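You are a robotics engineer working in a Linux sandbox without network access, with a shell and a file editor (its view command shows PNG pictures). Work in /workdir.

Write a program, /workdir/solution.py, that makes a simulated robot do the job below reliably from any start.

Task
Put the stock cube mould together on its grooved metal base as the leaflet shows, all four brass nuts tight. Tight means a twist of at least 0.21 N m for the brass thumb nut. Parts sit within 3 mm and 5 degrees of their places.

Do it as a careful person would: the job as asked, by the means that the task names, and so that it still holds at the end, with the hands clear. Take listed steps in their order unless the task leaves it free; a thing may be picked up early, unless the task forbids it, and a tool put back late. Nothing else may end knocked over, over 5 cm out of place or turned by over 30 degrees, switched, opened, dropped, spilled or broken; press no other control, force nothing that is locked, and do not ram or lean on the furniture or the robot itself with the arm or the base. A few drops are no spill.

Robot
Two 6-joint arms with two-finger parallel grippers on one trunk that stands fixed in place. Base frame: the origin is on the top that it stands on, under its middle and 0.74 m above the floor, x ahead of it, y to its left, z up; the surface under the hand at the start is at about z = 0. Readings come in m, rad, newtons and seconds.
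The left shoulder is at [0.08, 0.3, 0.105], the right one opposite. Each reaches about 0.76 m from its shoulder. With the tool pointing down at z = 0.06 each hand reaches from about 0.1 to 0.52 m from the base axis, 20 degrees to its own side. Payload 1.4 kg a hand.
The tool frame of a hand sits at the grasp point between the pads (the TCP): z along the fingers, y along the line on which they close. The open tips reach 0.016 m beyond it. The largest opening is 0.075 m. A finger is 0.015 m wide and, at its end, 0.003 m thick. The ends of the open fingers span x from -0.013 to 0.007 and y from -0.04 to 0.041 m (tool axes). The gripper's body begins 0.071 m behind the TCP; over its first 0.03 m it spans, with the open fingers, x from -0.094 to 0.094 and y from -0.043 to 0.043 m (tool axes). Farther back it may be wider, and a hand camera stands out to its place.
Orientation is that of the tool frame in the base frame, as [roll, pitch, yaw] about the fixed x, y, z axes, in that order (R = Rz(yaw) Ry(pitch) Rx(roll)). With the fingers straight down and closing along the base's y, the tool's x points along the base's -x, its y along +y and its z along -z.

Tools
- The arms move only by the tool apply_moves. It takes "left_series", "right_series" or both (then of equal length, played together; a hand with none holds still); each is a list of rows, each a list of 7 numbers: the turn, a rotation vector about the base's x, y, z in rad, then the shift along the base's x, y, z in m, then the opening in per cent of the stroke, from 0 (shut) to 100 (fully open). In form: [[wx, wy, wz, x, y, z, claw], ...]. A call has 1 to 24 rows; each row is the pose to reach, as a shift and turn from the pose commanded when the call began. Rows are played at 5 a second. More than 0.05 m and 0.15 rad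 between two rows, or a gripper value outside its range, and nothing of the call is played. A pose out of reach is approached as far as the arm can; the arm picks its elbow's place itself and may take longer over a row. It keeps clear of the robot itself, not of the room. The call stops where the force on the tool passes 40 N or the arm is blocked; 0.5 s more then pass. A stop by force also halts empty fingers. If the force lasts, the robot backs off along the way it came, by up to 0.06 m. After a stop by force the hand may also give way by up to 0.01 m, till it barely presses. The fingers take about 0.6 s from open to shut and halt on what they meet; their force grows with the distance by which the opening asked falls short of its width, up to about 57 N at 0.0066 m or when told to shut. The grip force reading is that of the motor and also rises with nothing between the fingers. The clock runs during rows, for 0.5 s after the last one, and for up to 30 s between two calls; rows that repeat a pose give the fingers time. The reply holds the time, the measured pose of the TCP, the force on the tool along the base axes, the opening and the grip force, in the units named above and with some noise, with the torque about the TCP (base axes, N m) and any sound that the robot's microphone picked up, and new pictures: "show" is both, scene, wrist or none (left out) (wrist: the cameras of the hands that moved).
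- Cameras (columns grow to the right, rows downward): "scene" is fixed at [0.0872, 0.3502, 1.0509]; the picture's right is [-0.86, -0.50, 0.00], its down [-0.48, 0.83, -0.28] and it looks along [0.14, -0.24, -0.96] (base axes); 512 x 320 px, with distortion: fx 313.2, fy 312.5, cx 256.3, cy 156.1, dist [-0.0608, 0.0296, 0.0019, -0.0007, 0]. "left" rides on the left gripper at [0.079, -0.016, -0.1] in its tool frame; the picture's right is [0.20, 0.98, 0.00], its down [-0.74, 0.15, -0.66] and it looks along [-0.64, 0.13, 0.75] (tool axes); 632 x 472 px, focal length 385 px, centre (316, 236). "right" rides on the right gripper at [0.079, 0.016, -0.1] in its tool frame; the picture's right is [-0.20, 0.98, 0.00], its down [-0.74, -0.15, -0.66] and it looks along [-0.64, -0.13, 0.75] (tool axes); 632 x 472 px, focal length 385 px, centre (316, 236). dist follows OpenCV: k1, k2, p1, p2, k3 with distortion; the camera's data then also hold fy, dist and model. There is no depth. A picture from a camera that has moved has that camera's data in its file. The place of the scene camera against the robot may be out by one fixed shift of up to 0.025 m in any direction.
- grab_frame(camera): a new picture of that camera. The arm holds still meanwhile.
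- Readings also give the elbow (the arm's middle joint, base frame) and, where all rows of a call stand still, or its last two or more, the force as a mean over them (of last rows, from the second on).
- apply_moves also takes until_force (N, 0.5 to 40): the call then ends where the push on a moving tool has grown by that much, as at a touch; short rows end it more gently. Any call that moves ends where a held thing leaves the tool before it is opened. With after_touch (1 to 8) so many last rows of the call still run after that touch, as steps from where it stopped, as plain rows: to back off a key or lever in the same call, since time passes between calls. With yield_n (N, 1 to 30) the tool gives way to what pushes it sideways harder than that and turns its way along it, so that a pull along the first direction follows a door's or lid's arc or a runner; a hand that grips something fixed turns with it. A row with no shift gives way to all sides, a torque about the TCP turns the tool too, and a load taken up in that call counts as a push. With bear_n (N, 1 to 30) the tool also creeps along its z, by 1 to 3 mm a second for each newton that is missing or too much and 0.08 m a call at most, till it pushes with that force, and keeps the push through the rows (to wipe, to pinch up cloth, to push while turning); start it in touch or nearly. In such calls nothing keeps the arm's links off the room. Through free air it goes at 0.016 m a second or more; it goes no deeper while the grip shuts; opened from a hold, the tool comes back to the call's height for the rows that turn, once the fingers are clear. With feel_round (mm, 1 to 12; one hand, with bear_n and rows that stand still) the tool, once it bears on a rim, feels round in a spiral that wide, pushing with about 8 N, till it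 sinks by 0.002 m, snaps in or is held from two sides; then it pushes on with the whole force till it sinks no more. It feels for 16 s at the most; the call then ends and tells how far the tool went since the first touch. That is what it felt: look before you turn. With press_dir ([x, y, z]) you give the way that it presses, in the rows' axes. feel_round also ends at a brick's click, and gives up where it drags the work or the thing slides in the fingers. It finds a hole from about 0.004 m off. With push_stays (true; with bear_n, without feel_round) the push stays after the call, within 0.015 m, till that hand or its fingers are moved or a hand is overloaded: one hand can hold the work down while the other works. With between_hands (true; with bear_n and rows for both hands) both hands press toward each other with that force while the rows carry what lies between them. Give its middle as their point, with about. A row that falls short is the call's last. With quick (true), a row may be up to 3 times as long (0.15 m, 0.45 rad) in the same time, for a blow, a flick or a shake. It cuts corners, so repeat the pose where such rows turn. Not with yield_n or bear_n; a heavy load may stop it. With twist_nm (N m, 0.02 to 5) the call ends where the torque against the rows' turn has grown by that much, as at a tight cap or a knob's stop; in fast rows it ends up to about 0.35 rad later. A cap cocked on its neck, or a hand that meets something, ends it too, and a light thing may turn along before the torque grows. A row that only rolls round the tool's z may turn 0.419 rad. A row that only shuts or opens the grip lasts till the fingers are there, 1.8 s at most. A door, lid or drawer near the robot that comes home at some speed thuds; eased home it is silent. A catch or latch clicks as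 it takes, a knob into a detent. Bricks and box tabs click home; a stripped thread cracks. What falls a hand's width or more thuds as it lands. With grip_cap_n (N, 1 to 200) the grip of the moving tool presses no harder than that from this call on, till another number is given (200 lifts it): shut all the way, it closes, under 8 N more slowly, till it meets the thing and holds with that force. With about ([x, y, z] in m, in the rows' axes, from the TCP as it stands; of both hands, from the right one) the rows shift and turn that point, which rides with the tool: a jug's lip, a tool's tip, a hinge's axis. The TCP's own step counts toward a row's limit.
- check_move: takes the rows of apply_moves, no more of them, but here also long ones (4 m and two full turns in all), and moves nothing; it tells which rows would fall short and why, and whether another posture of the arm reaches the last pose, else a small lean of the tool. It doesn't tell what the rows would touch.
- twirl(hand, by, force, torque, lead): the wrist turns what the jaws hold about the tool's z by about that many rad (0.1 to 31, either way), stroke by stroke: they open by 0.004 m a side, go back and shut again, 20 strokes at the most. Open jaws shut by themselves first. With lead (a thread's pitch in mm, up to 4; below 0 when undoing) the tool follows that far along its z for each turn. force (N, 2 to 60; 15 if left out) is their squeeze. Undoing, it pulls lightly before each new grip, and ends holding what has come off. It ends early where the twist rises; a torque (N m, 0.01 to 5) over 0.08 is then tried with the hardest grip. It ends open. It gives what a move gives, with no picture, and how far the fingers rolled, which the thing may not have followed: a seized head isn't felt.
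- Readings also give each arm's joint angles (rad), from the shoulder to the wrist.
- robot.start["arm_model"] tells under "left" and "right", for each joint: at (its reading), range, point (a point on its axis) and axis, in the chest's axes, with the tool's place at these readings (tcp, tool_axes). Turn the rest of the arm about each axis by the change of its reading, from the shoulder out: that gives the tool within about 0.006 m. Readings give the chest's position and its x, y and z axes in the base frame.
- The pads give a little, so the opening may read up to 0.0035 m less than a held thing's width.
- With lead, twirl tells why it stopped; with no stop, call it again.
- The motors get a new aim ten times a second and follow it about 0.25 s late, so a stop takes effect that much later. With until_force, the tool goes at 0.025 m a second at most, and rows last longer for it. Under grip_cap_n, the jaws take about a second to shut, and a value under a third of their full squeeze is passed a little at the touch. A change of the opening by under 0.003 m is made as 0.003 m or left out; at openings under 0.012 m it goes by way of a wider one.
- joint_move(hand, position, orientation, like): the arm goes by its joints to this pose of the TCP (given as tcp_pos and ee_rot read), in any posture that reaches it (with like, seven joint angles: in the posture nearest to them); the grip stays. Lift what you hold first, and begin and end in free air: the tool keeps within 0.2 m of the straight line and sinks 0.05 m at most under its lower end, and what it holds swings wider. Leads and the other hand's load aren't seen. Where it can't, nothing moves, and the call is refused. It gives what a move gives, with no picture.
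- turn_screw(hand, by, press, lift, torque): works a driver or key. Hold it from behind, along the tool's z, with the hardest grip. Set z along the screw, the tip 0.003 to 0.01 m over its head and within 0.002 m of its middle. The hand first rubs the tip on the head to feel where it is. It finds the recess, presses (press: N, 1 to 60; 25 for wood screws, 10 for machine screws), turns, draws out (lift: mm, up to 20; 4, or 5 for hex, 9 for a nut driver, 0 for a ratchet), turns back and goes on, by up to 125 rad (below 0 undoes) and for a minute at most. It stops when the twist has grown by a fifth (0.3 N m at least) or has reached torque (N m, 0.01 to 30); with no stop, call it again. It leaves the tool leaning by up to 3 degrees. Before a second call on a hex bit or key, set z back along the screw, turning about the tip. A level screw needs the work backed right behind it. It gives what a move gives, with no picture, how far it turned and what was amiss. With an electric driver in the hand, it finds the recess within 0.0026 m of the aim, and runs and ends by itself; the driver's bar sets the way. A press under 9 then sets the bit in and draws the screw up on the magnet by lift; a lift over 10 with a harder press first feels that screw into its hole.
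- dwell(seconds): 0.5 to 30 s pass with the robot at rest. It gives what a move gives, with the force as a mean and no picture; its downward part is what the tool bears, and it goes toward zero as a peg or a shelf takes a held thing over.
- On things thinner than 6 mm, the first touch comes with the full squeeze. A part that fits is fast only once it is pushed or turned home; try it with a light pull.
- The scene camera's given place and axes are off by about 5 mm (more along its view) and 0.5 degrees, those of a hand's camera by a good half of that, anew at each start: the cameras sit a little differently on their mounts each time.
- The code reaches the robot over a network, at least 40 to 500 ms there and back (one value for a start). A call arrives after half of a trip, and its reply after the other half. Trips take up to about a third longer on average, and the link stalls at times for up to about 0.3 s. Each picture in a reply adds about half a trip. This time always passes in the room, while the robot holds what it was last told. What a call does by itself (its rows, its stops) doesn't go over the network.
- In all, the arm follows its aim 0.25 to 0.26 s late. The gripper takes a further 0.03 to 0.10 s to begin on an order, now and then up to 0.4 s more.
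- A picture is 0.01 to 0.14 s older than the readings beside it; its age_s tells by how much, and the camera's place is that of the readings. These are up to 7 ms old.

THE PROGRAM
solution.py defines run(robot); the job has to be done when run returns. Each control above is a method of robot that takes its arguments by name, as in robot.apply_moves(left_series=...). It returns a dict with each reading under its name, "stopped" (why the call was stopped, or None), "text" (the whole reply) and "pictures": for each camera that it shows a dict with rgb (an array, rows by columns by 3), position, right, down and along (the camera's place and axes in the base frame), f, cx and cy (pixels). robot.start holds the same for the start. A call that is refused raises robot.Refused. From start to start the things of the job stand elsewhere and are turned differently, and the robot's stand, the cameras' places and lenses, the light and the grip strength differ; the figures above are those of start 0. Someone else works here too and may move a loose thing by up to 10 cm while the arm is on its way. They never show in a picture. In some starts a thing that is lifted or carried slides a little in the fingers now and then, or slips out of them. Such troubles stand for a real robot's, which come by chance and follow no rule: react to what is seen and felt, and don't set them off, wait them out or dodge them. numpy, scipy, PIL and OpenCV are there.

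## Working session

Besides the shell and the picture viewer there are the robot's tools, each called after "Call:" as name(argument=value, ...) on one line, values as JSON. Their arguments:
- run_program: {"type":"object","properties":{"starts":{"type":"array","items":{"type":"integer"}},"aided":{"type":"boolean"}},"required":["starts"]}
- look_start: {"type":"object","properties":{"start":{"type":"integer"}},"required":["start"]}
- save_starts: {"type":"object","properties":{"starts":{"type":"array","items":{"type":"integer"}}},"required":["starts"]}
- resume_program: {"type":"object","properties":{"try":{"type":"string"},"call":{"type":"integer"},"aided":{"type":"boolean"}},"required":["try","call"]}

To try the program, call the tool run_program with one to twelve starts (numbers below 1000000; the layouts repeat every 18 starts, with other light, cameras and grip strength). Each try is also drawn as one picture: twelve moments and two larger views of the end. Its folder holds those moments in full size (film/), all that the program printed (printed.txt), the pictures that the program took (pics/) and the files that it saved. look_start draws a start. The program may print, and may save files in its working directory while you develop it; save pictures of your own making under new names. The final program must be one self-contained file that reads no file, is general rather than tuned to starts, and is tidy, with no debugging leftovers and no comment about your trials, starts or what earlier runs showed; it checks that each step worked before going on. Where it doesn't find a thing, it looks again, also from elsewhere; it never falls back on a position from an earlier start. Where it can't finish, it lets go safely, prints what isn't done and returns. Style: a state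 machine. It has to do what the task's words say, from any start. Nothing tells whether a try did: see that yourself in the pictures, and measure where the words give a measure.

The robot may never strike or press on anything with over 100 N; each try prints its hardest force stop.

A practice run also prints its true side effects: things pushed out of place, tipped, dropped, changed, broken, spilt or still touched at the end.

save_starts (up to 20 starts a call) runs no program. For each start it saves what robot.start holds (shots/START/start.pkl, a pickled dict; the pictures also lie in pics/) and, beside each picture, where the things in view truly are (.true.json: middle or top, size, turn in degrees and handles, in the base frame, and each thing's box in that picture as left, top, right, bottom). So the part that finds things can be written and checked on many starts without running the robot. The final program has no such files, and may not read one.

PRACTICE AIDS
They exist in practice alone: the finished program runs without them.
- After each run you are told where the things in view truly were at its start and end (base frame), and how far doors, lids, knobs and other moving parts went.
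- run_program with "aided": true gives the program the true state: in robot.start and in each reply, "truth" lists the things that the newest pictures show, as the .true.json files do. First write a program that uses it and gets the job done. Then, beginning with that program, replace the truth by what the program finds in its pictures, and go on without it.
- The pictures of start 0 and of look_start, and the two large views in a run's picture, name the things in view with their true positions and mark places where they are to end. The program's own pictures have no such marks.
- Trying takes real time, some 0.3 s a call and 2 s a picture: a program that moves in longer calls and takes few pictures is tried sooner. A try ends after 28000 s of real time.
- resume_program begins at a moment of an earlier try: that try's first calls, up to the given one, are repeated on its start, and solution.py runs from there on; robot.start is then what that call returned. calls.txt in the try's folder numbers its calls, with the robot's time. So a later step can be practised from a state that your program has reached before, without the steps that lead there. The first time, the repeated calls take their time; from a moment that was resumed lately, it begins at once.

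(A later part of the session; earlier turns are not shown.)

View /workdir/dev/a.png

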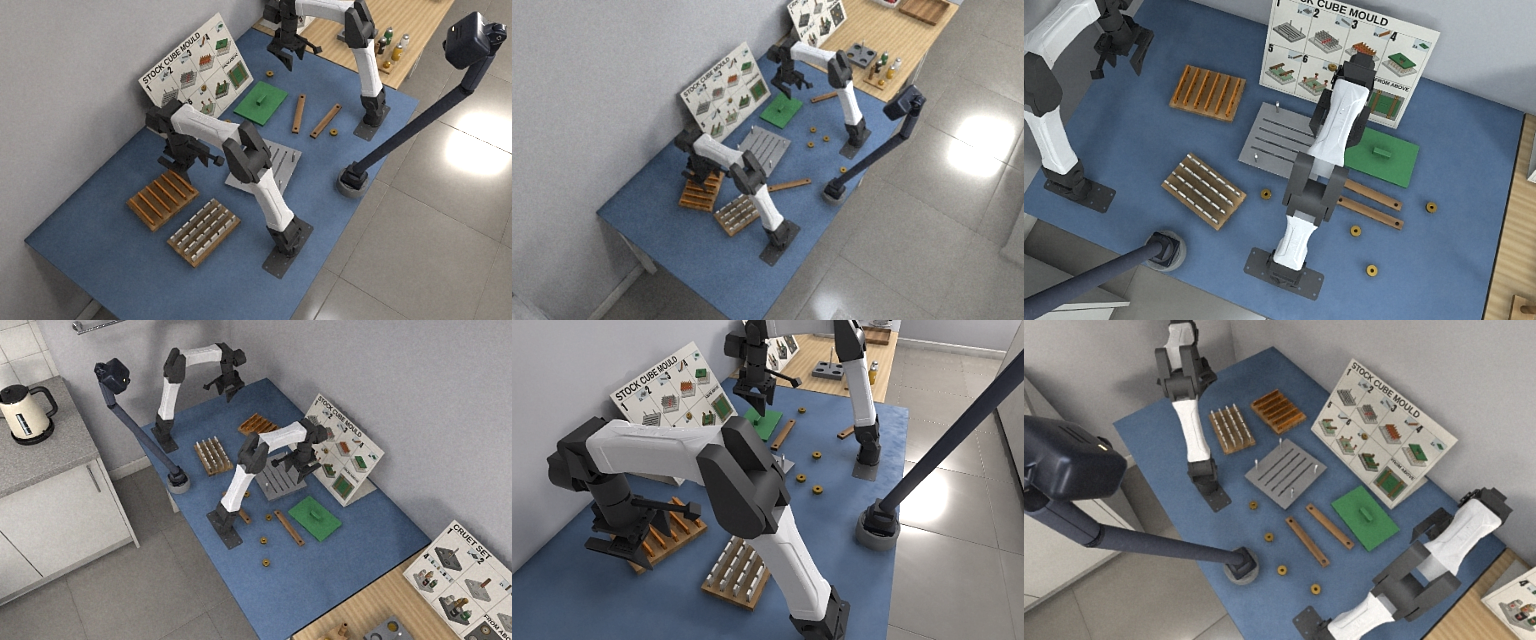

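```bash
cd /workdir; ls -la . src dev runs; wc -l src/*.py dev/*.py; cat src/00_head.py src/10_shapes.py
```

```text
.:
total 36
drwxr-xr-x  8 agent agent 4096 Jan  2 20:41 .
drwxr-xr-x 22 root  root  4096 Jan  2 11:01 ..
drwxr-xr-x  3 agent agent 4096 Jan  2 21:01 dev
drwxr-xr-x  2 agent agent 4096 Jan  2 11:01 pics
drwxr-xr-x 11 agent agent 4096 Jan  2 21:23 runs
drwxr-xr-x 20 agent agent 4096 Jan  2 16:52 shots
-rw-r--r--  1 agent agent 2529 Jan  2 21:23 solution.py
drwxr-xr-x  2 agent agent 4096 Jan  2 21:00 src
drwxr-xr-x  3 agent agent 4096 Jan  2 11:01 start0

dev:
total 13852
drwxr-xr-x 3 agent agent    4096 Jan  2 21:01 .
drwxr-xr-x 8 agent agent    4096 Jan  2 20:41 ..
drwxr-xr-x 2 agent agent    4096 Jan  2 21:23 __pycache__
-rw-r--r-- 1 agent agent 1651160 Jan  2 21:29 a.png
-rw-r--r-- 1 agent agent 1009658 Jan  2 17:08 b.png
-rw-r--r-- 1 agent agent     608 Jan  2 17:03 bar.pkl
-rw-r--r-- 1 agent agent  551882 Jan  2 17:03 bar.png
-rw-r--r-- 1 agent agent    2066 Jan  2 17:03 base.pkl
-rw-r--r-- 1 agent agent 2603951 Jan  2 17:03 base.png
-rw-r--r-- 1 agent agent     136 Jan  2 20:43 build.py
-rw-r--r-- 1 agent agent   49776 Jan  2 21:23 core.py
-rw-r--r-- 1 agent agent    1094 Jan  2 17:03 crack.pkl
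-rw-r--r-- 1 agent agent 1188799 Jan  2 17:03 crack.png
-rw-r--r-- 1 agent agent    2567 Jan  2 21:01 dv.py
-rw-r--r-- 1 agent agent    5824 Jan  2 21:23 exp.py
-rw-r--r-- 1 agent agent    2360 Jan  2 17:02 geo.py
-rw-r--r-- 1 agent agent   87783 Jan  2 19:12 h_left.png
-rw-r--r-- 1 agent agent   83067 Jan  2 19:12 h_scene.png
-rw-r--r-- 1 agent agent    2053 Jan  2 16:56 kin.py
-rw-r--r-- 1 agent agent     520 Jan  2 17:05 lay.py
-rw-r--r-- 1 agent agent     932 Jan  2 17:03 lid.pkl
-rw-r--r-- 1 agent agent 1004268 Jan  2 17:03 lid.png
-rw-r--r-- 1 agent agent    1094 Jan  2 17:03 lrack.pkl
-rw-r--r-- 1 agent agent 1271888 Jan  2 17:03 lrack.png
-rw-r--r-- 1 agent agent 2308918 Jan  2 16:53 m0.png
-rw-r--r-- 1 agent agent 2193874 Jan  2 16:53 m1.png
-rw-r--r-- 1 agent agent     745 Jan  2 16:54 mont.py
-rw-r--r-- 1 agent agent     577 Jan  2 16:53 montage.py
-rw-r--r-- 1 agent agent    1170 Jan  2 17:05 reach.py
-rw-r--r-- 1 agent agent    1375 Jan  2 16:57 rec.py
-rw-r--r-- 1 agent agent     402 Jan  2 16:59 t1.py
-rw-r--r-- 1 agent agent     784 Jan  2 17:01 t2.py
-rw-r--r-- 1 agent agent    1563 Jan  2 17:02 t3.py
-rw-r--r-- 1 agent agent    2526 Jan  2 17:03 t4.py
-rw-r--r-- 1 agent agent    2060 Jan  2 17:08 t5.py
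-rw-r--r-- 1 agent agent    3063 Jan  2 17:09 t6.py
-rw-r--r-- 1 agent agent    1241 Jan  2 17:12 t7.py
-rw-r--r-- 1 agent agent    1372 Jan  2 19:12 t8.py
-rw-r--r-- 1 agent agent    1577 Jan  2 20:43 t9.py
-rw-r--r-- 1 agent agent     613 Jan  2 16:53 truths.py
-rw-r--r-- 1 agent agent     689 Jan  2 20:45 u1.py
-rw-r--r-- 1 agent agent    1644 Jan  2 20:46 u2.py
-rw-r--r-- 1 agent agent     774 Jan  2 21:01 u3.py
-rw-r--r-- 1 agent agent    1347 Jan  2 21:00 u4.py
-rw-r--r-- 1 agent agent    1288 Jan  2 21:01 u5.py
-rw-r--r-- 1 agent agent     843 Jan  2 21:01 u6.py
-rw-r--r-- 1 agent agent    6117 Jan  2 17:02 vis.py

runs:
total 44
drwxr-xr-x 11 agent agent 4096 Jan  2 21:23 .
drwxr-xr-x  8 agent agent 4096 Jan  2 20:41 ..
drwxr-xr-x  3 agent agent 4096 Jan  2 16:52 002_start1
drwxr-xr-x  4 agent agent 4096 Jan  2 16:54 003_start0
drwxr-xr-x  5 agent agent 4096 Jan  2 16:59 004_start0
drwxr-xr-x  5 agent agent 4096 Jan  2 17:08 005_start1
drwxr-xr-x  6 agent agent 4096 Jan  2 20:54 006_start0
drwxr-xr-x  6 agent agent 4096 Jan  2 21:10 007_start0
drwxr-xr-x  6 agent agent 4096 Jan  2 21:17 008_start0
drwxr-xr-x  6 agent agent 4096 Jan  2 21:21 009_start0
drwxr-xr-x  6 agent agent 4096 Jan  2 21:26 010_start0

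src:
total 64
drwxr-xr-x 2 agent agent  4096 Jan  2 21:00 .
drwxr-xr-x 8 agent agent  4096 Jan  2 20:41 ..
-rw-r--r-- 1 agent agent  2755 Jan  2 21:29 00_head.py
-rw-r--r-- 1 agent agent 11781 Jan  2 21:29 10_shapes.py
-rw-r--r-- 1 agent agent  6362 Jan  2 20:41 20_picture.py
-rw-r--r-- 1 agent agent 15490 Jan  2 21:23 30_belief.py
-rw-r--r-- 1 agent agent 16107 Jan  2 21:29 40_arm.py
   109 src/00_head.py
   239 src/10_shapes.py
   103 src/20_picture.py
   310 src/30_belief.py
   305 src/40_arm.py
     3 dev/build.py
  1012 dev/core.py
    39 dev/dv.py
   102 dev/exp.py
    39 dev/geo.py
    40 dev/kin.py
    11 dev/lay.py
    15 dev/mont.py
    12 dev/montage.py
    23 dev/reach.py
    31 dev/rec.py
    10 dev/t1.py
    15 dev/t2.py
    26 dev/t3.py
    31 dev/t4.py
    31 dev/t5.py
    47 dev/t6.py
    17 dev/t7.py
    20 dev/t8.py
    23 dev/t9.py
    13 dev/truths.py
    15 dev/u1.py
    32 dev/u2.py
    13 dev/u3.py
    20 dev/u4.py
    17 dev/u5.py
    14 dev/u6.py
   108 dev/vis.py
  2845 total
"""Puts the stock cube mould together: long slats, cross slats, lid, clamp bars, thumb nuts.

The arms are soft and their readings are off, so every part is steered by the hand cameras. Edge
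models of the parts are fitted to the pictures, and one Kalman filter keeps the poses of all parts
together with the errors of the arms and the cameras. The job itself is the state machine in Job.
"""
import itertools

import cv2
import numpy as np
from scipy.spatial.transform import Rotation

SIDES = ("left", "right")
EX, EY, EZ = np.eye(3)


class Setback(Exception):
    """A step did not work out."""


# ----------------------------------------------------------------------------------------------
# Poses (4 x 4 matrices) and twists (shift first, then turn)
# ----------------------------------------------------------------------------------------------

def skew(v):
    return np.array([[0, -v[2], v[1]], [v[2], 0, -v[0]], [-v[1], v[0], 0]])


def turn(w):
    angle = np.sqrt(w[0] ** 2 + w[1] ** 2 + w[2] ** 2)
    if angle < 1e-12:
        return np.eye(3)
    k = skew(w) / angle
    return np.eye(3) + np.sin(angle) * k + (1 - np.cos(angle)) * k @ k


def turn_of(R):
    v = 0.5 * np.array([R[2, 1] - R[1, 2], R[0, 2] - R[2, 0], R[1, 0] - R[0, 1]])
    sine, cosine = np.linalg.norm(v), (np.trace(R) - 1) / 2
    if cosine < -0.9:
        return Rotation.from_matrix(R).as_rotvec()
    return v if sine < 1e-9 else v * np.arctan2(sine, cosine) / sine


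def pose(R, p):
    T = np.eye(4)
    T[:3, :3], T[:3, 3] = R, p
    return T


def inverse(T):
    return pose(T[:3, :3].T, -T[:3, :3].T @ T[:3, 3])


def flat(x=0.0, y=0.0, z=0.0, yaw=0.0):
    return pose(turn(EZ * yaw), (x, y, z))


def step(twist):
    return pose(turn(twist[3:]), twist[:3])


def twist_of(T):
    return np.r_[T[:3, 3], turn_of(T[:3, :3])]


def adjoint(T):
    A = np.zeros((6, 6))
    A[:3, :3] = A[3:, 3:] = T[:3, :3]
    A[:3, 3:] = skew(T[:3, 3]) @ T[:3, :3]
    return A


def apply(T, points):
    return np.asarray(points) @ T[:3, :3].T + T[:3, 3]


def shifted(T, shift):
    return pose(T[:3, :3], T[:3, 3] + shift)


def raised(T, height):
    return shifted(T, EZ * height)


def yaw_of(T):
    return np.arctan2(-T[0, 1], T[1, 1])


def wrap(angle, period=2 * np.pi):
    return (angle + period / 2) % period - period / 2


def tool_down(point, yaw=0.0, tilt=0.0):
    """Fingers down with the camera looking along yaw; tilt leans the wrist back toward the camera."""
    return pose(turn(EZ * yaw) @ turn(-EY * tilt) @ np.diag([-1.0, 1.0, -1.0]), point)


def tilt_of(T):
    return np.arccos(np.clip(T[2, 2], -1, 1))


def apart(A, B):
    return np.linalg.norm(A[:2, 3] - B[:2, 3])


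def orthonormal(R):
    u, _, vt = np.linalg.svd(R)
    return u @ vt


# ----------------------------------------------------------------------------------------------
# Models of the parts: x along the part, z up, origin in the middle of the underside
# ----------------------------------------------------------------------------------------------

TABLE, GREY, GREEN, WOOD, ORANGE, BRASS, DARK = range(7)
PITCH = 0.030
SLAT = 0.0025
BASE_TOP = 0.020
GROOVE_FLOOR = 0.012
GRID_TOP = 0.048
LID_SKIRT, LID_TOP = 0.006, 0.011
BAR_FLOOR = GRID_TOP - LID_SKIRT + LID_TOP
BAR_TOP = BAR_FLOOR + 0.012
STUD_X, STUD_Y, STUD_TOP = 0.060, 0.080, 0.078
RACK_FLOOR, RACK_TOP = 0.007, 0.0155
NUT_RADIUS, NUT_COLLAR, NUT_HEIGHT = 0.0134, 0.006, 0.016
FINGER_TIP = 0.016


class Shape:
    """Points on a part's edges and the boxes that fill it.

    A row of edges holds the point, the edge's direction, the normals of the two faces that meet
    there and a weight. Posts are upright cylinders, whose outline depends on the eye.
    """

    def __init__(self, size=None, colour=GREY, spacing=0.004):
        self.size, self.colour, self.spacing = size, colour, spacing
        self.edges = np.zeros((0, 13))
        self.solids = np.zeros((0, 2, 3))
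        self.posts = []

    def edge(self, a, b, face, other=None, weight=1.0):
        a, b = np.array(a, float), np.array(b, float)
        length = np.linalg.norm(b - a)
        count = max(1, round(length / self.spacing))
        along = (np.arange(count)[:, None] + 0.5) / count
        rest = np.r_[(b - a) / length, face, face if other is None else other, weight]
        self.edges = np.vstack([self.edges, np.hstack([a + along * (b - a), np.tile(rest, (count, 1))])])

    def solid(self, low, high):
        self.solids = np.concatenate([self.solids, [[low, high]]])

    def box(self, low, high, foot=0.3, weight=1.0):
        self.solid(low, high)
        ends, axes = np.array([low, high], float), np.eye(3)
        for k, u, v in itertools.product(range(3), (0, 1), (0, 1)):
            i, j = (k + 1) % 3, (k + 2) % 3
            a = ends[0].copy()
            a[i], a[j] = ends[u, i], ends[v, j]
            b = a.copy()
            b[k] = ends[1, k]
            share = foot if k != 2 and a[2] == ends[0, 2] else 1.0
            if share:
                self.edge(a, b, axes[i] * (2 * u - 1), axes[j] * (2 * v - 1), weight * share)

    def slot(self, half_length, y, half_width, z, weight=1.0):
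        for sign in (-1, 1):
            side = y + sign * half_width
            self.edge((-half_length, side, z), (half_length, side, z), EZ, weight=weight)
            end = sign * half_length
            self.edge((end, y - half_width, z), (end, y + half_width, z), EZ, weight=2 * weight)

    def ring(self, x, y, z, radius, count, rim=True, face=EZ, weight=1.0):
        angle = np.arange(count) * 2 * np.pi / count
        out = np.c_[np.cos(angle), np.sin(angle), 0 * angle]
        faces = np.tile(face, (count, 1))
        rows = np.c_[(x, y, z) + radius * out, np.cross(EZ, out), faces, out if rim else faces, np.full(count, weight)]
        self.edges = np.vstack([self.edges, rows])

    def post(self, x, y, radius, low, high):
        self.posts.append((x, y, radius, low, high))
        for a, b in ((0.92, 0.38), (0.7, 0.7), (0.38, 0.92))[(0 if radius > 0.01 else 1):(3 if radius > 0.01 else 2)]:
            self.solid((x - a * radius, y - b * radius, low), (x + a * radius, y + b * radius, high))

    def facing(self, eye):
        """The edge rows that are turned toward an eye (given in the part's frame)."""
        sight = eye - self.edges[:, :3]
        sight /= np.linalg.norm(sight, axis=1)[:, None]
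        cosine = np.maximum((sight * self.edges[:, 6:9]).sum(1), (sight * self.edges[:, 9:12]).sum(1))
        rows = [self.edges[cosine > 0.03]]
        for x, y, radius, low, high in self.posts:
            dx, dy = eye[0] - x, eye[1] - y
            if np.hypot(dx, dy) > 1.2 * radius:
                z = np.arange(low + 0.002, high - 0.001, self.spacing)
                for sign in (-1, 1):
                    angle = np.arctan2(dy, dx) + sign * np.arccos(radius / np.hypot(dx, dy))
                    row = np.tile(np.r_[x + radius * np.cos(angle), y + radius * np.sin(angle), 0, EZ, EZ, EZ, 1], (len(z), 1))
                    row[:, 2] = z
                    rows.append(row)
        return np.vstack(rows)

    def hides(self, points, eye):
        """Which points (in the part's frame) it hides from the eye."""
        if not len(self.solids) or not len(points):
            return np.zeros(len(points), bool)
        ray = eye - points
        ray = np.where(np.abs(ray) < 1e-9, 1e-9, ray)[:, None]
        one = (self.solids[None, :, 0] + 0.0003 - points[:, None]) / ray
        two = (self.solids[None, :, 1] - 0.0003 - points[:, None]) / ray
        enter, leave = np.minimum(one, two).max(2), np.maximum(one, two).min(2)
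        return ((leave > np.maximum(enter, 0.004)) & (enter < 1)).any(1)

    def outline(self):
        """Points on the edges of the box round the part."""
        length, width, height = self.size
        return np.array([(x, y, z) for x in np.linspace(-length / 2, length / 2, int(length / 0.025) + 2)
                         for y in np.linspace(-width / 2, width / 2, int(width / 0.025) + 2) for z in (0, height)])

    def gap(self, points):
        """How far points (in the part's frame) are from its boxes."""
        out = np.maximum(self.solids[None, :, 0] - points[:, None], points[:, None] - self.solids[None, :, 1])
        return (np.linalg.norm(np.maximum(out, 0), axis=2) + np.minimum(out.max(2), 0)).min(1)


def base_shape():
    shape = Shape((0.22, 0.19, BASE_TOP))
    shape.box((-0.11, -0.095, 0), (0.11, 0.095, BASE_TOP), foot=0.15)
    for k in range(4):
        shape.slot(0.0905, (k - 1.5) * PITCH, 0.003, BASE_TOP, 0.7)
    for x, y in itertools.product((-STUD_X, STUD_X), (-STUD_Y, STUD_Y)):
        shape.post(x, y, 0.004, BASE_TOP + 0.006, STUD_TOP)
        shape.ring(x, y, STUD_TOP, 0.004, 10)
    return shape


def slat_shape(half_length, height, notches, upward, colour):
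    """A slat with notches that open upward or downward."""
    shape = Shape((2 * half_length, 2 * SLAT, height), colour, 0.003)
    mouth, back = (height, 0.0) if upward else (0.0, height)
    out = EZ if upward else -EZ
    root, chamfer = mouth - 0.0145 * out[2], 0.0013
    centres = (np.arange(notches) - (notches - 1) / 2) * PITCH
    marks = np.r_[-half_length, np.c_[centres - 0.003, centres + 0.003].ravel(), half_length]
    shape.solid((-half_length, -SLAT, min(root, back)), (half_length, SLAT, max(root, back)))
    for a, b in zip(marks[::2], marks[1::2]):
        inner = root - 0.001 * out[2]
        shape.solid((a, -SLAT, min(inner, mouth)), (b, SLAT, max(inner, mouth)))
        cut = [chamfer * (abs(x) < half_length) for x in (a, b)]
        for side in (-1, 1):
            shape.edge((a + cut[0], side * SLAT, mouth), (b - cut[1], side * SLAT, mouth), out, side * EY)
        for x, sign, c in ((a, -1, cut[0]), (b, 1, cut[1])):
            shape.edge((x - sign * c, -SLAT, mouth), (x - sign * c, SLAT, mouth), out, out if c else sign * EX)
            for side in (-1, 1):
                y = side * SLAT
                shape.edge((x, y, root if c else back), (x, y, mouth - c * out[2]), sign * EX, side * EY)
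    for side in (-1, 1):
        y = side * SLAT
        shape.edge((-half_length, y, back), (half_length, y, back), -out, side * EY)
        shape.edge((side * half_length, -SLAT, back), (side * half_length, SLAT, back), -out, side * EX, 2.0)
        for x in centres:
            shape.edge((x - 0.003, y, root), (x + 0.003, y, root), out, side * EY)
    return shape


def rack_shape(half_length, half_width, slots, pitch, slot_length):
    shape = Shape((2 * half_length, 2 * half_width, RACK_TOP), WOOD)
    shape.box((-half_length, -half_width, 0), (half_length, half_width, RACK_TOP), foot=0.15)
    shape.slots = (np.arange(slots) - (slots - 1) / 2) * pitch
    for y in shape.slots:
        shape.slot(slot_length / 2 + 0.001, y, 0.0033, RACK_TOP, 0.3)
    return shape


def lid_shape():
    shape = Shape((0.191, 0.131, LID_TOP), GREEN)
    shape.box((-0.0957, -0.0655, 0), (0.0957, 0.0655, LID_TOP))
    shape.box((-0.0228, -0.0067, LID_TOP), (0.0228, 0.0067, 0.0338), weight=0.7)
    return shape


def bar_shape():
    shape = Shape((0.19, 0.024, 0.012), WOOD, 0.003)
    shape.box((-0.095, -0.012, 0), (0.095, 0.012, 0.0118))
    for x in (-STUD_Y, STUD_Y):
        shape.ring(x, 0, 0.012, 0.0055, 14, rim=False, weight=0.7)
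    return shape


def nut_shape():
    shape = Shape((2 * NUT_RADIUS, 2 * NUT_RADIUS, NUT_HEIGHT), BRASS, 0.002)
    shape.post(0, 0, NUT_RADIUS, NUT_COLLAR, NUT_HEIGHT)
    shape.solid((-0.007, -0.007, 0), (0.007, 0.007, NUT_COLLAR + 0.001))
    shape.ring(0, 0, NUT_HEIGHT, NUT_RADIUS, 48)
    shape.ring(0, 0, NUT_COLLAR, NUT_RADIUS, 48, face=-EZ, weight=0.5)
    shape.ring(0, 0, NUT_HEIGHT, 0.0043, 18, rim=False)
    return shape


# A finger's corners in tool axes, with y counted outward from its pad.
FINGER = dict(tip=(0.0056, 0.0001, 0.016), tip_out=(0.0059, 0.0027, 0.0159), knee=(0.0059, 0.0077, -0.0113),
              root_out=(0.0062, 0.0216, -0.045), root=(0.0057, 0.0026, -0.045), heel=(-0.0074, -0.0001, 0.0145),
              back=(-0.0459, 0.0019, -0.03))


def finger_point(corner, side, opening):
    return np.array([corner[0], side * (opening / 2 + corner[1]), corner[2]])


def fingers_shape(opening):
    shape = Shape(colour=DARK, spacing=0.002)
    for side in (-1, 1):
        at = {name: finger_point(corner, side, opening) for name, corner in FINGER.items()}
        for a, b, face, weight in (("tip", "tip_out", EX, 3), ("tip_out", "knee", EX, 1), ("knee", "root_out", EX, 0.3),
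                                   ("tip", "root", side * EY, 0.5), ("tip", "heel", -side * EY, 1),
                                   ("heel", "back", -side * EY, 0.5)):
            shape.edge(at[a], at[b], face, weight=weight)
    return shape


def finger_hulls(opening):
    """Convex pieces that cover both fingers as the hand's camera sees them."""
    point = [FINGER[name] for name in ("tip", "tip_out", "heel", "knee")]
    knee = [FINGER["knee"], (0.006, 0.001, -0.0113), (-0.031, 0.001, -0.0113), (-0.031, 0.0077, -0.0113)]
    root = [(0.007, 0.002, -0.062), (0.007, 0.03, -0.058), (-0.075, 0.002, -0.062), (-0.075, 0.03, -0.062)]
    return [np.array([finger_point(corner, side, opening) for corner in piece])
            for side in (-1, 1) for piece in (point + knee, knee + root)]


def gripper_points(opening, camera):
    """Points on the outside of the fingers, the gripper's body and the camera, in tool axes."""
    points = []
    for z in np.r_[0.016:-0.02:-0.006, -0.03:-0.072:-0.01]:
        back = np.interp(-z, (-0.0145, 0.03, 0.071), (-0.0074, -0.046, -0.09))
        thick = np.interp(-z, (-0.016, 0.0113, 0.045), (0.003, 0.0077, 0.0216))
        for x in np.linspace(back, 0.006, int((0.006 - back) / 0.012) + 2):
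            points += [(x, side * min(opening / 2 + y, 0.046), z) for side in (-1, 1) for y in (0, thick)]
    points += itertools.product(np.linspace(-0.094, 0.04, 8), np.linspace(-0.043, 0.043, 5), (-0.071,))
    points += itertools.product((-0.094, 0.04), (-0.043, 0, 0.043), (-0.1, -0.16))
    points += itertools.product((0.055, 0.08, 0.105), camera[1] + np.array([-0.023, 0, 0.023]), (-0.083, -0.13))
    return np.array(points)


SHAPES = {"base": base_shape(), "long rack": rack_shape(0.1003, 0.0602, 4, 0.030, 0.18),
          "cross rack": rack_shape(0.0705, 0.096, 6, 0.032, 0.12), "long slat": slat_shape(0.09, 0.036, 6, True, GREY),
          "cross slat": slat_shape(0.06, 0.028, 4, False, ORANGE), "lid": lid_shape(), "bar": bar_shape(),
          "nut": nut_shape()}
```

```bash
cd /workdir; cat src/20_picture.py src/30_belief.py
```

```text
# ----------------------------------------------------------------------------------------------
# Pictures: projection, edges and colours
# ----------------------------------------------------------------------------------------------

# Colours as log(red / green) and log(blue / green), with their spread.
COLOURS = {TABLE: (-0.18, 0.19, 0.07), GREY: (0.0, 0.0, 0.06), GREEN: (-0.50, -0.35, 0.16), WOOD: (0.26, -0.36, 0.13),
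           ORANGE: (0.52, -0.92, 0.20), BRASS: (0.20, -0.78, 0.17)}


class Picture:
    def __init__(self, data):
        self.rgb = np.ascontiguousarray(data["rgb"])
        self.height, self.width = self.rgb.shape[:2]
        self.focal = np.array([data["f"], data.get("fy", data["f"])], float)
        self.centre = np.array([data["cx"], data["cy"]], float) - 0.5
        self.dist = None if data.get("dist") is None else np.array(data["dist"], float)
        self.place = pose(orthonormal(np.array([data["right"], data["down"], data["along"]], float).T), data["position"])
        self.log = np.log(cv2.GaussianBlur(self.rgb.astype(np.float32), (0, 0), 0.7) + 12)
        self.free = np.ones((self.height, self.width), np.uint8)
        self._colours = self._edge_maps = None

    def pixels(self, points):
        xy = points[..., :2] / np.maximum(points[..., 2:], 1e-3)
        if self.dist is not None:
            k1, k2, p1, p2, k3 = self.dist[:5]
            x, y = xy[..., 0], xy[..., 1]
            r = np.minimum(x * x + y * y, 2.0)
            scale = 1 + r * (k1 + r * (k2 + r * k3))
            xy = np.stack([x * scale + 2 * p1 * x * y + p2 * (r + 2 * x * x),
                           y * scale + p1 * (r + 2 * y * y) + 2 * p2 * x * y], -1)
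        return xy * self.focal + self.centre

    def lookup(self, image, pixels, outside=0):
        """Values of an image at these pixels."""
        u, v = np.clip(pixels[..., 0], -9, 9999).round().astype(int), np.clip(pixels[..., 1], -9, 9999).round().astype(int)
        inside = (u >= 2) & (v >= 2) & (u < self.width - 2) & (v < self.height - 2)
        values = image[v * inside, u * inside]
        return np.where(inside.reshape(inside.shape + (1,) * (image.ndim - 2)), values, outside)

    def block(self, points, margin):
        """Takes the outline of these points (camera axes) out of the picture."""
        hull = cv2.convexHull(np.clip(self.pixels(points), -3000, 3000).astype(np.int32))
        cv2.fillConvexPoly(self.free, hull, 0)
        cv2.polylines(self.free, [hull], True, 0, 2 * margin)

    def project(self, points, directions):
        """Pixels of edge points (camera axes), the edges' normals there, and how little they are foreshortened."""
        pixels = self.pixels(points)
        along = self.pixels(points + 1e-4 * directions) - pixels
        length = np.linalg.norm(along, axis=1) + 1e-12
        return pixels, np.c_[-along[:, 1], along[:, 0]] / length[:, None], length * points[:, 2] / self.focal[0] / 1e-4

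    def snap(self, pixels, normals, reach):
        """Looks across each model edge for a picture edge; gives its offset and how clear it is (0 to 1)."""
        across = np.arange(-reach - 1, reach + 1.01, 0.5)
        line = (pixels[:, None] + across[None, :, None] * normals[:, None]).astype(np.float32)
        along = np.c_[normals[:, 1], -normals[:, 0]].astype(np.float32)[:, None]
        profile = sum(cv2.remap(self.log, line + shift * along, None, cv2.INTER_LINEAR, borderMode=cv2.BORDER_REPLICATE)
                      for shift in (-2, -1, 0, 1, 2)) / 5
        slope = np.sqrt(((profile[:, 2:] - profile[:, :-2]) ** 2).mean(2))
        middle, offsets = slope[:, 1:-1], across[2:-2]
        merit = np.minimum(middle, 0.05) ** 0.5 * middle ** 0.15 * np.exp(-0.5 * (offsets / (0.6 * reach)) ** 2)
        merit *= (middle >= slope[:, :-2]) & (middle > slope[:, 2:])
        row, best = np.arange(len(merit)), merit.argmax(1)
        before, peak, after = slope[row, best], slope[row, best + 1], slope[row, best + 2]
        offset = offsets[best] + 0.25 * np.clip((before - after) / np.minimum(before - 2 * peak + after, -1e-9), -1, 1)
        return offset, np.where(merit[row, best] > 0, np.clip((peak - 0.006) / 0.022, 0, 1), 0)

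    def edge_maps(self):
        """For 12 directions of the normal, the distance from each pixel to the nearest such edge."""
        if self._edge_maps is None:
            smooth = cv2.GaussianBlur(self.log, (0, 0), 1.0)
            gx, gy = cv2.Sobel(smooth, cv2.CV_32F, 1, 0) / 8, cv2.Sobel(smooth, cv2.CV_32F, 0, 1) / 8
            channel = (gx * gx + gy * gy).argmax(2)[..., None]
            gx, gy = (np.take_along_axis(g, channel, 2)[..., 0] for g in (gx, gy))
            edges = cv2.Canny((gx * 1e4).astype(np.int16), (gy * 1e4).astype(np.int16), 110, 190, L2gradient=True) > 0
            angle = np.arctan2(gy, gx)
            self._edge_maps = np.stack([
                cv2.distanceTransform((~(edges & (np.abs(wrap(angle - k * np.pi / 12, np.pi)) < 0.26))).astype(np.uint8),
                                      cv2.DIST_L2, 3) for k in range(12)], -1)
        return self._edge_maps

    def colours(self):
        """For each pixel, the shares of the colour classes; all zero where it can't be told."""
        if self._colours is None:
            log = np.log(cv2.GaussianBlur(self.rgb.astype(np.float32), (0, 0), 0.6) + 6)
            chroma = np.stack([log[..., 0] - log[..., 1], log[..., 2] - log[..., 1]], -1)
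            light = log.mean(2)
            table = np.array(COLOURS[TABLE][:2])
            cast, level = table, np.median(light)
            blue = (np.linalg.norm(chroma - table, axis=2) < 0.15) & (self.free > 0)
            if blue.mean() > 0.04:
                cast, level = np.median(chroma[blue], 0), np.median(light[blue])
            chroma -= np.clip(0.7 * (cast - table), -0.06, 0.06).astype(np.float32)
            cost = np.stack([np.linalg.norm(chroma - np.float32(c[:2]), axis=2) / c[2] for c in COLOURS.values()], -1)
            share = 1 / (1 + cost ** 2) ** 3
            share /= share.sum(2, keepdims=True)
            dark = np.clip((level - 0.25 - light) / 0.25, 0, 1) * (share[..., GREY] + 0.5 * share[..., TABLE])
            share = np.concatenate([share * (1 - dark[..., None]), dark[..., None]], 2)
            self._colours = (share * self.free[..., None]).astype(np.float32)
        return self._colours


# ----------------------------------------------------------------------------------------------
# What the robot believes: a tree of frames whose errors share one Kalman filter
# ----------------------------------------------------------------------------------------------

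STATES = 256


def spread(shift, angle):
    """Standard deviations of a pose, from those of its shifts (m) and turns (rad)."""
    return np.r_[np.broadcast_to(shift, 3), np.broadcast_to(angle, 3)]


def lying(shift, yaw):
    return spread((shift, shift, 0.0001), (0.0005, 0.0005, yaw))


class Frame:
    """A camera or a part, placed relative to its parent (None is the base frame)."""

    def __init__(self, belief, kind=None):
        self.belief, self.kind, self.shape = belief, kind, SHAPES.get(kind)
        self.states = belief.enrol(self, 6)
        self.parent, self.local, self.seat = None, None, None

    def put(self, parent, local, deviation):
        self.parent, self.local = parent, local
        self.belief.reset(self.states, deviation)

    def loosen(self, deviation):
        self.belief.covariance[self.states, self.states] += np.diag(deviation ** 2)

    def nudge(self, change):
        if self.local is not None:
            self.local = self.local @ step(change)

    def save(self):
        return self.local

    def restore(self, local):
        self.local = local

    def pose(self):
        return self.local if self.parent is None else self.parent.pose() @ self.local

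    def sensitivity(self):
        """The twist (base frame) that each of the filter's states gives this frame."""
        twists = np.zeros((6, STATES)) if self.parent is None else self.parent.sensitivity()
        twists[:, self.states] = adjoint(self.pose())
        return twists

    def top(self):
        return apply(self.pose(), EZ * self.shape.size[2])


class Match:
    """How well a part's model agreed with a picture."""

    def __init__(self, points=0.0, edges=0.0):
        self.points, self.edges = points, edges

    @staticmethod
    def of(matches):
        points = sum(match.points for match in matches)
        return Match(points, sum(match.points * match.edges for match in matches) / max(points, 1e-6))

    def share(self):
        return self.edges * self.points / (self.points + 8)

    def good(self, share=0.5, points=12):
        return self.points >= points and self.edges >= share


class Belief:
    def __init__(self):
        self.covariance = np.zeros((STATES, STATES))
        self.members, self.used = [], 0
        self.parts = []
        self.random = np.random.default_rng(0)

    def enrol(self, member, count):
        self.used += count
        states = slice(self.used - count, self.used)
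        self.members.append((member, states))
        return states

    def part(self, kind):
        self.parts.append(Frame(self, kind))
        return self.parts[-1]

    def known(self, *kinds):
        return [part for part in self.parts if part.local is not None and (not kinds or part.kind in kinds)]

    def children(self, parent):
        return [part for part in self.known() if part.parent is parent]

    def reset(self, states, deviation):
        self.covariance[states, :] = self.covariance[:, states] = 0
        self.covariance[states, states] = np.diag(np.asarray(deviation) ** 2)

    def nudge(self, change):
        for member, states in self.members:
            member.nudge(change[states])

    def doubt(self, frame, other):
        """Standard deviations of a frame's pose (in its own axes) as seen from another frame."""
        twists = adjoint(inverse(frame.pose())) @ (frame.sensitivity() - other.sensitivity())
        return np.sqrt(np.maximum(np.diag(twists @ self.covariance @ twists.T), 0))

    def unhidden(self, points, eye):
        """Which points (base frame) no known part hides from the eye."""
        clear = np.ones(len(points), bool)
        for part in self.known():
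            into = inverse(part.pose())
            local, origin = apply(into, points), apply(into, eye)
            ray = local - origin
            low, high = part.shape.solids[:, 0].min(0), part.shape.solids[:, 1].max(0)
            with np.errstate(divide="ignore", invalid="ignore"):
                one, two = (low - origin) / ray, (high - origin) / ray
            enter = np.minimum(one, two).max(1)
            near = np.flatnonzero(clear & (np.maximum(one, two).min(1) > enter) & (enter < 1))
            clear[near] = ~part.shape.hides(local[near], origin)
        return clear

    def save(self):
        return [member.save() for member, _ in self.members], self.covariance.copy()

    def restore(self, saved):
        for (member, _), mean in zip(self.members, saved[0]):
            member.restore(mean)
        self.covariance = saved[1].copy()

    def learn(self, picture, camera, parts):
        """Fits the parts to a picture and updates the filter; gives their matches."""
        fit = Fit(self, picture, camera, parts, np.zeros(STATES))
        guess = fit.search() if fit.reach > 3 else fit.best_of(fit.around(fit.origin, 5, 1.3), (5, 3, 2))
        change = fit.gain @ guess
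        self.nudge(change)
        fit = Fit(self, picture, camera, parts, -change)
        guess, information, matches = fit.refine(fit.origin, (3, 2, 2, 2))
        self.nudge(fit.gain @ guess - change)
        self.covariance -= fit.gain @ (np.eye(len(guess)) - np.linalg.inv(information)) @ fit.gain.T
        self.covariance = (self.covariance + self.covariance.T) / 2
        return dict(zip(parts, matches))

    def observe(self, picture, camera, parts, need=(), doubts=()):
        """Learns from a picture if the parts in need agree with it; gives the matches.

        While they agree poorly, each of the doubts (frames with added deviations) is tried in turn.
        """
        before, best = self.save(), None
        for doubt in ({}, *doubts):
            self.restore(before)
            for frame, deviation in doubt.items():
                frame.loosen(deviation)
            matches = self.learn(picture, camera, parts)
            merit = np.mean([match.share() for match in [Match.of(matches.values()), *map(matches.get, need)]])
            if best is None or merit > best[0] + 0.04:
                best = merit, matches, self.save()
            if all(best[1][part].good(0.66, 0) or best[1][part].points < 8 for part in need):
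                break
        self.restore(best[2] if all(best[1][part].good() for part in need) else before)
        return best[1]


class Fit:
    """The fit of some parts to one picture.

    Its unknowns are a vector with a standard normal prior, which basis turns into a twist of each
    part relative to the camera, and gain into a change of the filter's states.
    """

    def __init__(self, belief, picture, camera, parts, mean):
        self.belief, self.picture, self.parts = belief, picture, parts
        self.eye = camera.pose()
        own = camera.sensitivity()
        self.world = [part.pose() for part in parts]
        self.seen = [inverse(self.eye) @ T for T in self.world]
        twists = np.vstack([adjoint(inverse(T)) @ (part.sensitivity() - own) for T, part in zip(self.world, parts)])
        values, vectors = np.linalg.eigh(twists @ belief.covariance @ twists.T)
        values, vectors = np.sqrt(values[values > 1e-11]), vectors[:, values > 1e-11]
        self.basis = (vectors * values).reshape(len(parts), 6, -1)
        self.gain = belief.covariance @ twists.T @ (vectors / values)
        self.offset = (twists @ mean).reshape(-1, 6)
        self.origin = -(vectors / values).T @ self.offset.ravel()
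        rows = [part.shape.facing(inverse(M)[:3, 3]) for part, M in zip(parts, self.seen)]
        self.owner = np.concatenate([np.full(len(r), k) for k, r in enumerate(rows)])
        self.rows = np.vstack(rows)
        points, directions = self.placed(np.array(self.world))
        clear = belief.unhidden(points, self.eye[:3, 3])
        points, directions = self.placed(np.array(self.seen))
        pixels, self.normals, length = picture.project(points, directions)
        size = np.array([picture.width, picture.height])
        keep = clear & (points[:, 2] > 0.03) & (length > 0.15) & (np.abs(pixels - size / 2) < size / 2 + 60).all(1)
        self.rows, self.owner, self.normals = self.rows[keep], self.owner[keep], self.normals[keep]
        self.reach, self.stride = 0.0, 1 + len(self.rows) // 350
        if keep.any():
            slopes = self.slopes(np.array(self.seen), points[keep], self.normals, slice(None))
            self.reach = np.percentile(np.linalg.norm(slopes, axis=1), 80)

    def poses(self, guess):
        return np.array([M @ step(twist) for M, twist in zip(self.seen, self.offset + self.basis @ guess)])

    def placed(self, poses, some=slice(None)):
        T, rows = poses[self.owner[some]], self.rows[some]
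        return (np.einsum("nij,nj->ni", T[:, :3, :3], rows[:, :3]) + T[:, :3, 3],
                np.einsum("nij,nj->ni", T[:, :3, :3], rows[:, 3:6]))

    def slopes(self, poses, points, normals, some):
        """How far each unknown moves each edge point across its edge, in pixels."""
        pull = np.c_[normals, -(normals * points[:, :2]).sum(1) / points[:, 2]] * self.picture.focal[0] / points[:, 2:]
        pull = np.einsum("nij,ni->nj", poses[self.owner[some], :3, :3], pull)
        twist = np.c_[pull, np.cross(self.rows[some, :3], pull)]
        return np.einsum("ni,nij->nj", twist, self.basis[self.owner[some]])

    def refine(self, guess, reaches, stride=1):
        """Pulls the model onto the nearest edges; gives the unknowns, their information and the matches."""
        information, matches = np.eye(len(guess)), [Match() for _ in self.parts]
        for reach in reaches:
            poses = self.poses(guess)
            some = np.arange(0, len(self.rows), stride)
            points, directions = self.placed(poses, some)
            pixels, normals, _ = self.picture.project(points, directions)
            free = self.picture.lookup(self.picture.free, pixels) > 0
            if free.sum() < 6:
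                break
            some, points, pixels, normals = some[free], points[free], pixels[free], normals[free]
            offset, clarity = self.picture.snap(pixels, normals, reach)
            slopes = self.slopes(poses, points, normals, some)
            weight = self.rows[some, 12] * clarity ** 2 / (1 + (offset / (0.35 * reach + 0.2)) ** 2) ** 2
            count = np.bincount(self.owner[some], self.rows[some, 12], len(self.parts))
            # The errors along one part's edges go together, so many points count for little more than some.
            weight *= stride / (1.0 + 0.5 * reach) ** 2 / (1 + stride * count[self.owner[some]] / 150)
            information = np.eye(len(guess)) + slopes.T @ (slopes * weight[:, None])
            guess = guess + np.linalg.solve(information, slopes.T @ (weight * offset) - guess)
            hits = np.bincount(self.owner[some], self.rows[some, 12] * clarity * np.exp(-0.5 * offset ** 2), len(self.parts))
            matches = [Match(stride * n, h / max(n, 1e-6)) for n, h in zip(count, hits)]
        return guess, information, matches

    def around(self, guess, count, scatter):
        return np.r_[[guess], guess + scatter * self.belief.random.normal(size=(count, len(guess)))]

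    def best_of(self, starts, reaches):
        """Refines each start; gives the end that lies best on the picture's edges."""
        ends = []
        for start in starts:
            guess, _, matches = self.refine(start, reaches, self.stride)
            ends.append((Match.of(matches).share() - 0.002 * guess @ guess, guess))
        return max(ends, key=lambda end: end[0])[1]

    def spots(self):
        """Points on and round the parts that lie on the table, with the colours they should show."""
        owners, points, colours = [], [], []
        for k, part in enumerate(self.parts):
            if part.parent is None and part.shape.size:
                length, width, height = part.shape.size
                angle = np.arange(24) * np.pi / 12
                ring = np.c_[np.cos(angle), np.sin(angle)]
                if part.kind != "nut":
                    ring /= np.abs(ring).max(1, keepdims=True)
                half = np.array([length, width]) / 2
                spots = np.r_[np.c_[ring * (half - min(0.005, width / 3)), np.full(24, height)], np.c_[ring * (half + 0.008), np.zeros(24)]]
                clear = self.belief.unhidden(apply(self.world[k], spots), self.eye[:3, 3])
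                owners += [k] * clear.sum()
                points += list(spots[clear])
                colours += list(np.repeat([part.shape.colour, TABLE], 24)[clear])
        return np.array(owners, int), np.reshape(points, (-1, 3)), np.array(colours, int)

    def pixels_of(self, guesses, owners, points):
        """The pixels of some points of the parts, for each of many guesses."""
        pixels = np.zeros((len(guesses), len(points), 2))
        for k in np.unique(owners):
            twists = self.offset[k] + guesses @ self.basis[k].T
            moved = points[owners == k] @ Rotation.from_rotvec(twists[:, 3:]).as_matrix().transpose(0, 2, 1) + twists[:, None, :3]
            pixels[:, owners == k] = self.picture.pixels(apply(self.seen[k], moved))
        return pixels

    def search(self):
        """Tries many guesses from the prior, then refines the most promising ones."""
        picture, random = self.picture, self.belief.random
        count = np.bincount(self.owner)[self.owner]
        chance = self.rows[:, 12] / np.sqrt(count)
        some = random.choice(len(self.rows), min(200, len(self.rows)), False, chance / chance.sum())
        sector = np.round(np.arctan2(self.normals[some, 1], self.normals[some, 0]) * 12 / np.pi).astype(int) % 12
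        spots = self.spots()

        def colour_merit(guesses):
            if not len(spots[0]):
                return np.zeros(len(guesses))
            shares = picture.lookup(picture.colours(), self.pixels_of(guesses, *spots[:2]))
            right = np.take_along_axis(shares, spots[2][None, :, None], 2)[..., 0]
            return right.sum(1) / (shares.sum((1, 2)) + 3)

        def merit(guesses, width):
            pixels = self.pixels_of(guesses, self.owner[some], self.rows[some, :3])
            free = picture.lookup(picture.free, pixels)
            u = np.clip(pixels[..., 0], 0, picture.width - 1).round().astype(int)
            v = np.clip(pixels[..., 1], 0, picture.height - 1).round().astype(int)
            hits = np.exp(-picture.edge_maps()[v, u, sector] / width) * free
            return hits.sum(1) / (free.sum(1) + 12) + 0.6 * colour_merit(guesses) - 0.002 * (guesses ** 2).sum(1)

        guesses = random.normal(size=(800, len(self.origin))) * random.uniform(0.2, 1.5, (800, 1))
        for width, scatter in ((max(4.0, self.reach / 3), 0.35), (max(3.0, self.reach / 6), 0.15)):
            best = guesses[np.argsort(-merit(guesses, width))[:30]]
            guesses = np.r_[best, np.repeat(best, 16, 0) + random.normal(size=(480, len(self.origin))) * scatter]
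        starts = np.r_[guesses[np.argsort(-merit(guesses, 3.0))[[0, 1, 3, 8, 20, 50]]], [self.origin]]
        ends = np.array([self.refine(guess, (10, 7, 5, 3, 3), self.stride)[0] for guess in starts])
        ends = ends[np.argsort(-merit(ends, 1.5))]
        return self.best_of(np.r_[ends[:2], self.around(ends[0], 6, min(1.0, 3 / self.reach))], (5, 3, 2, 2))
```

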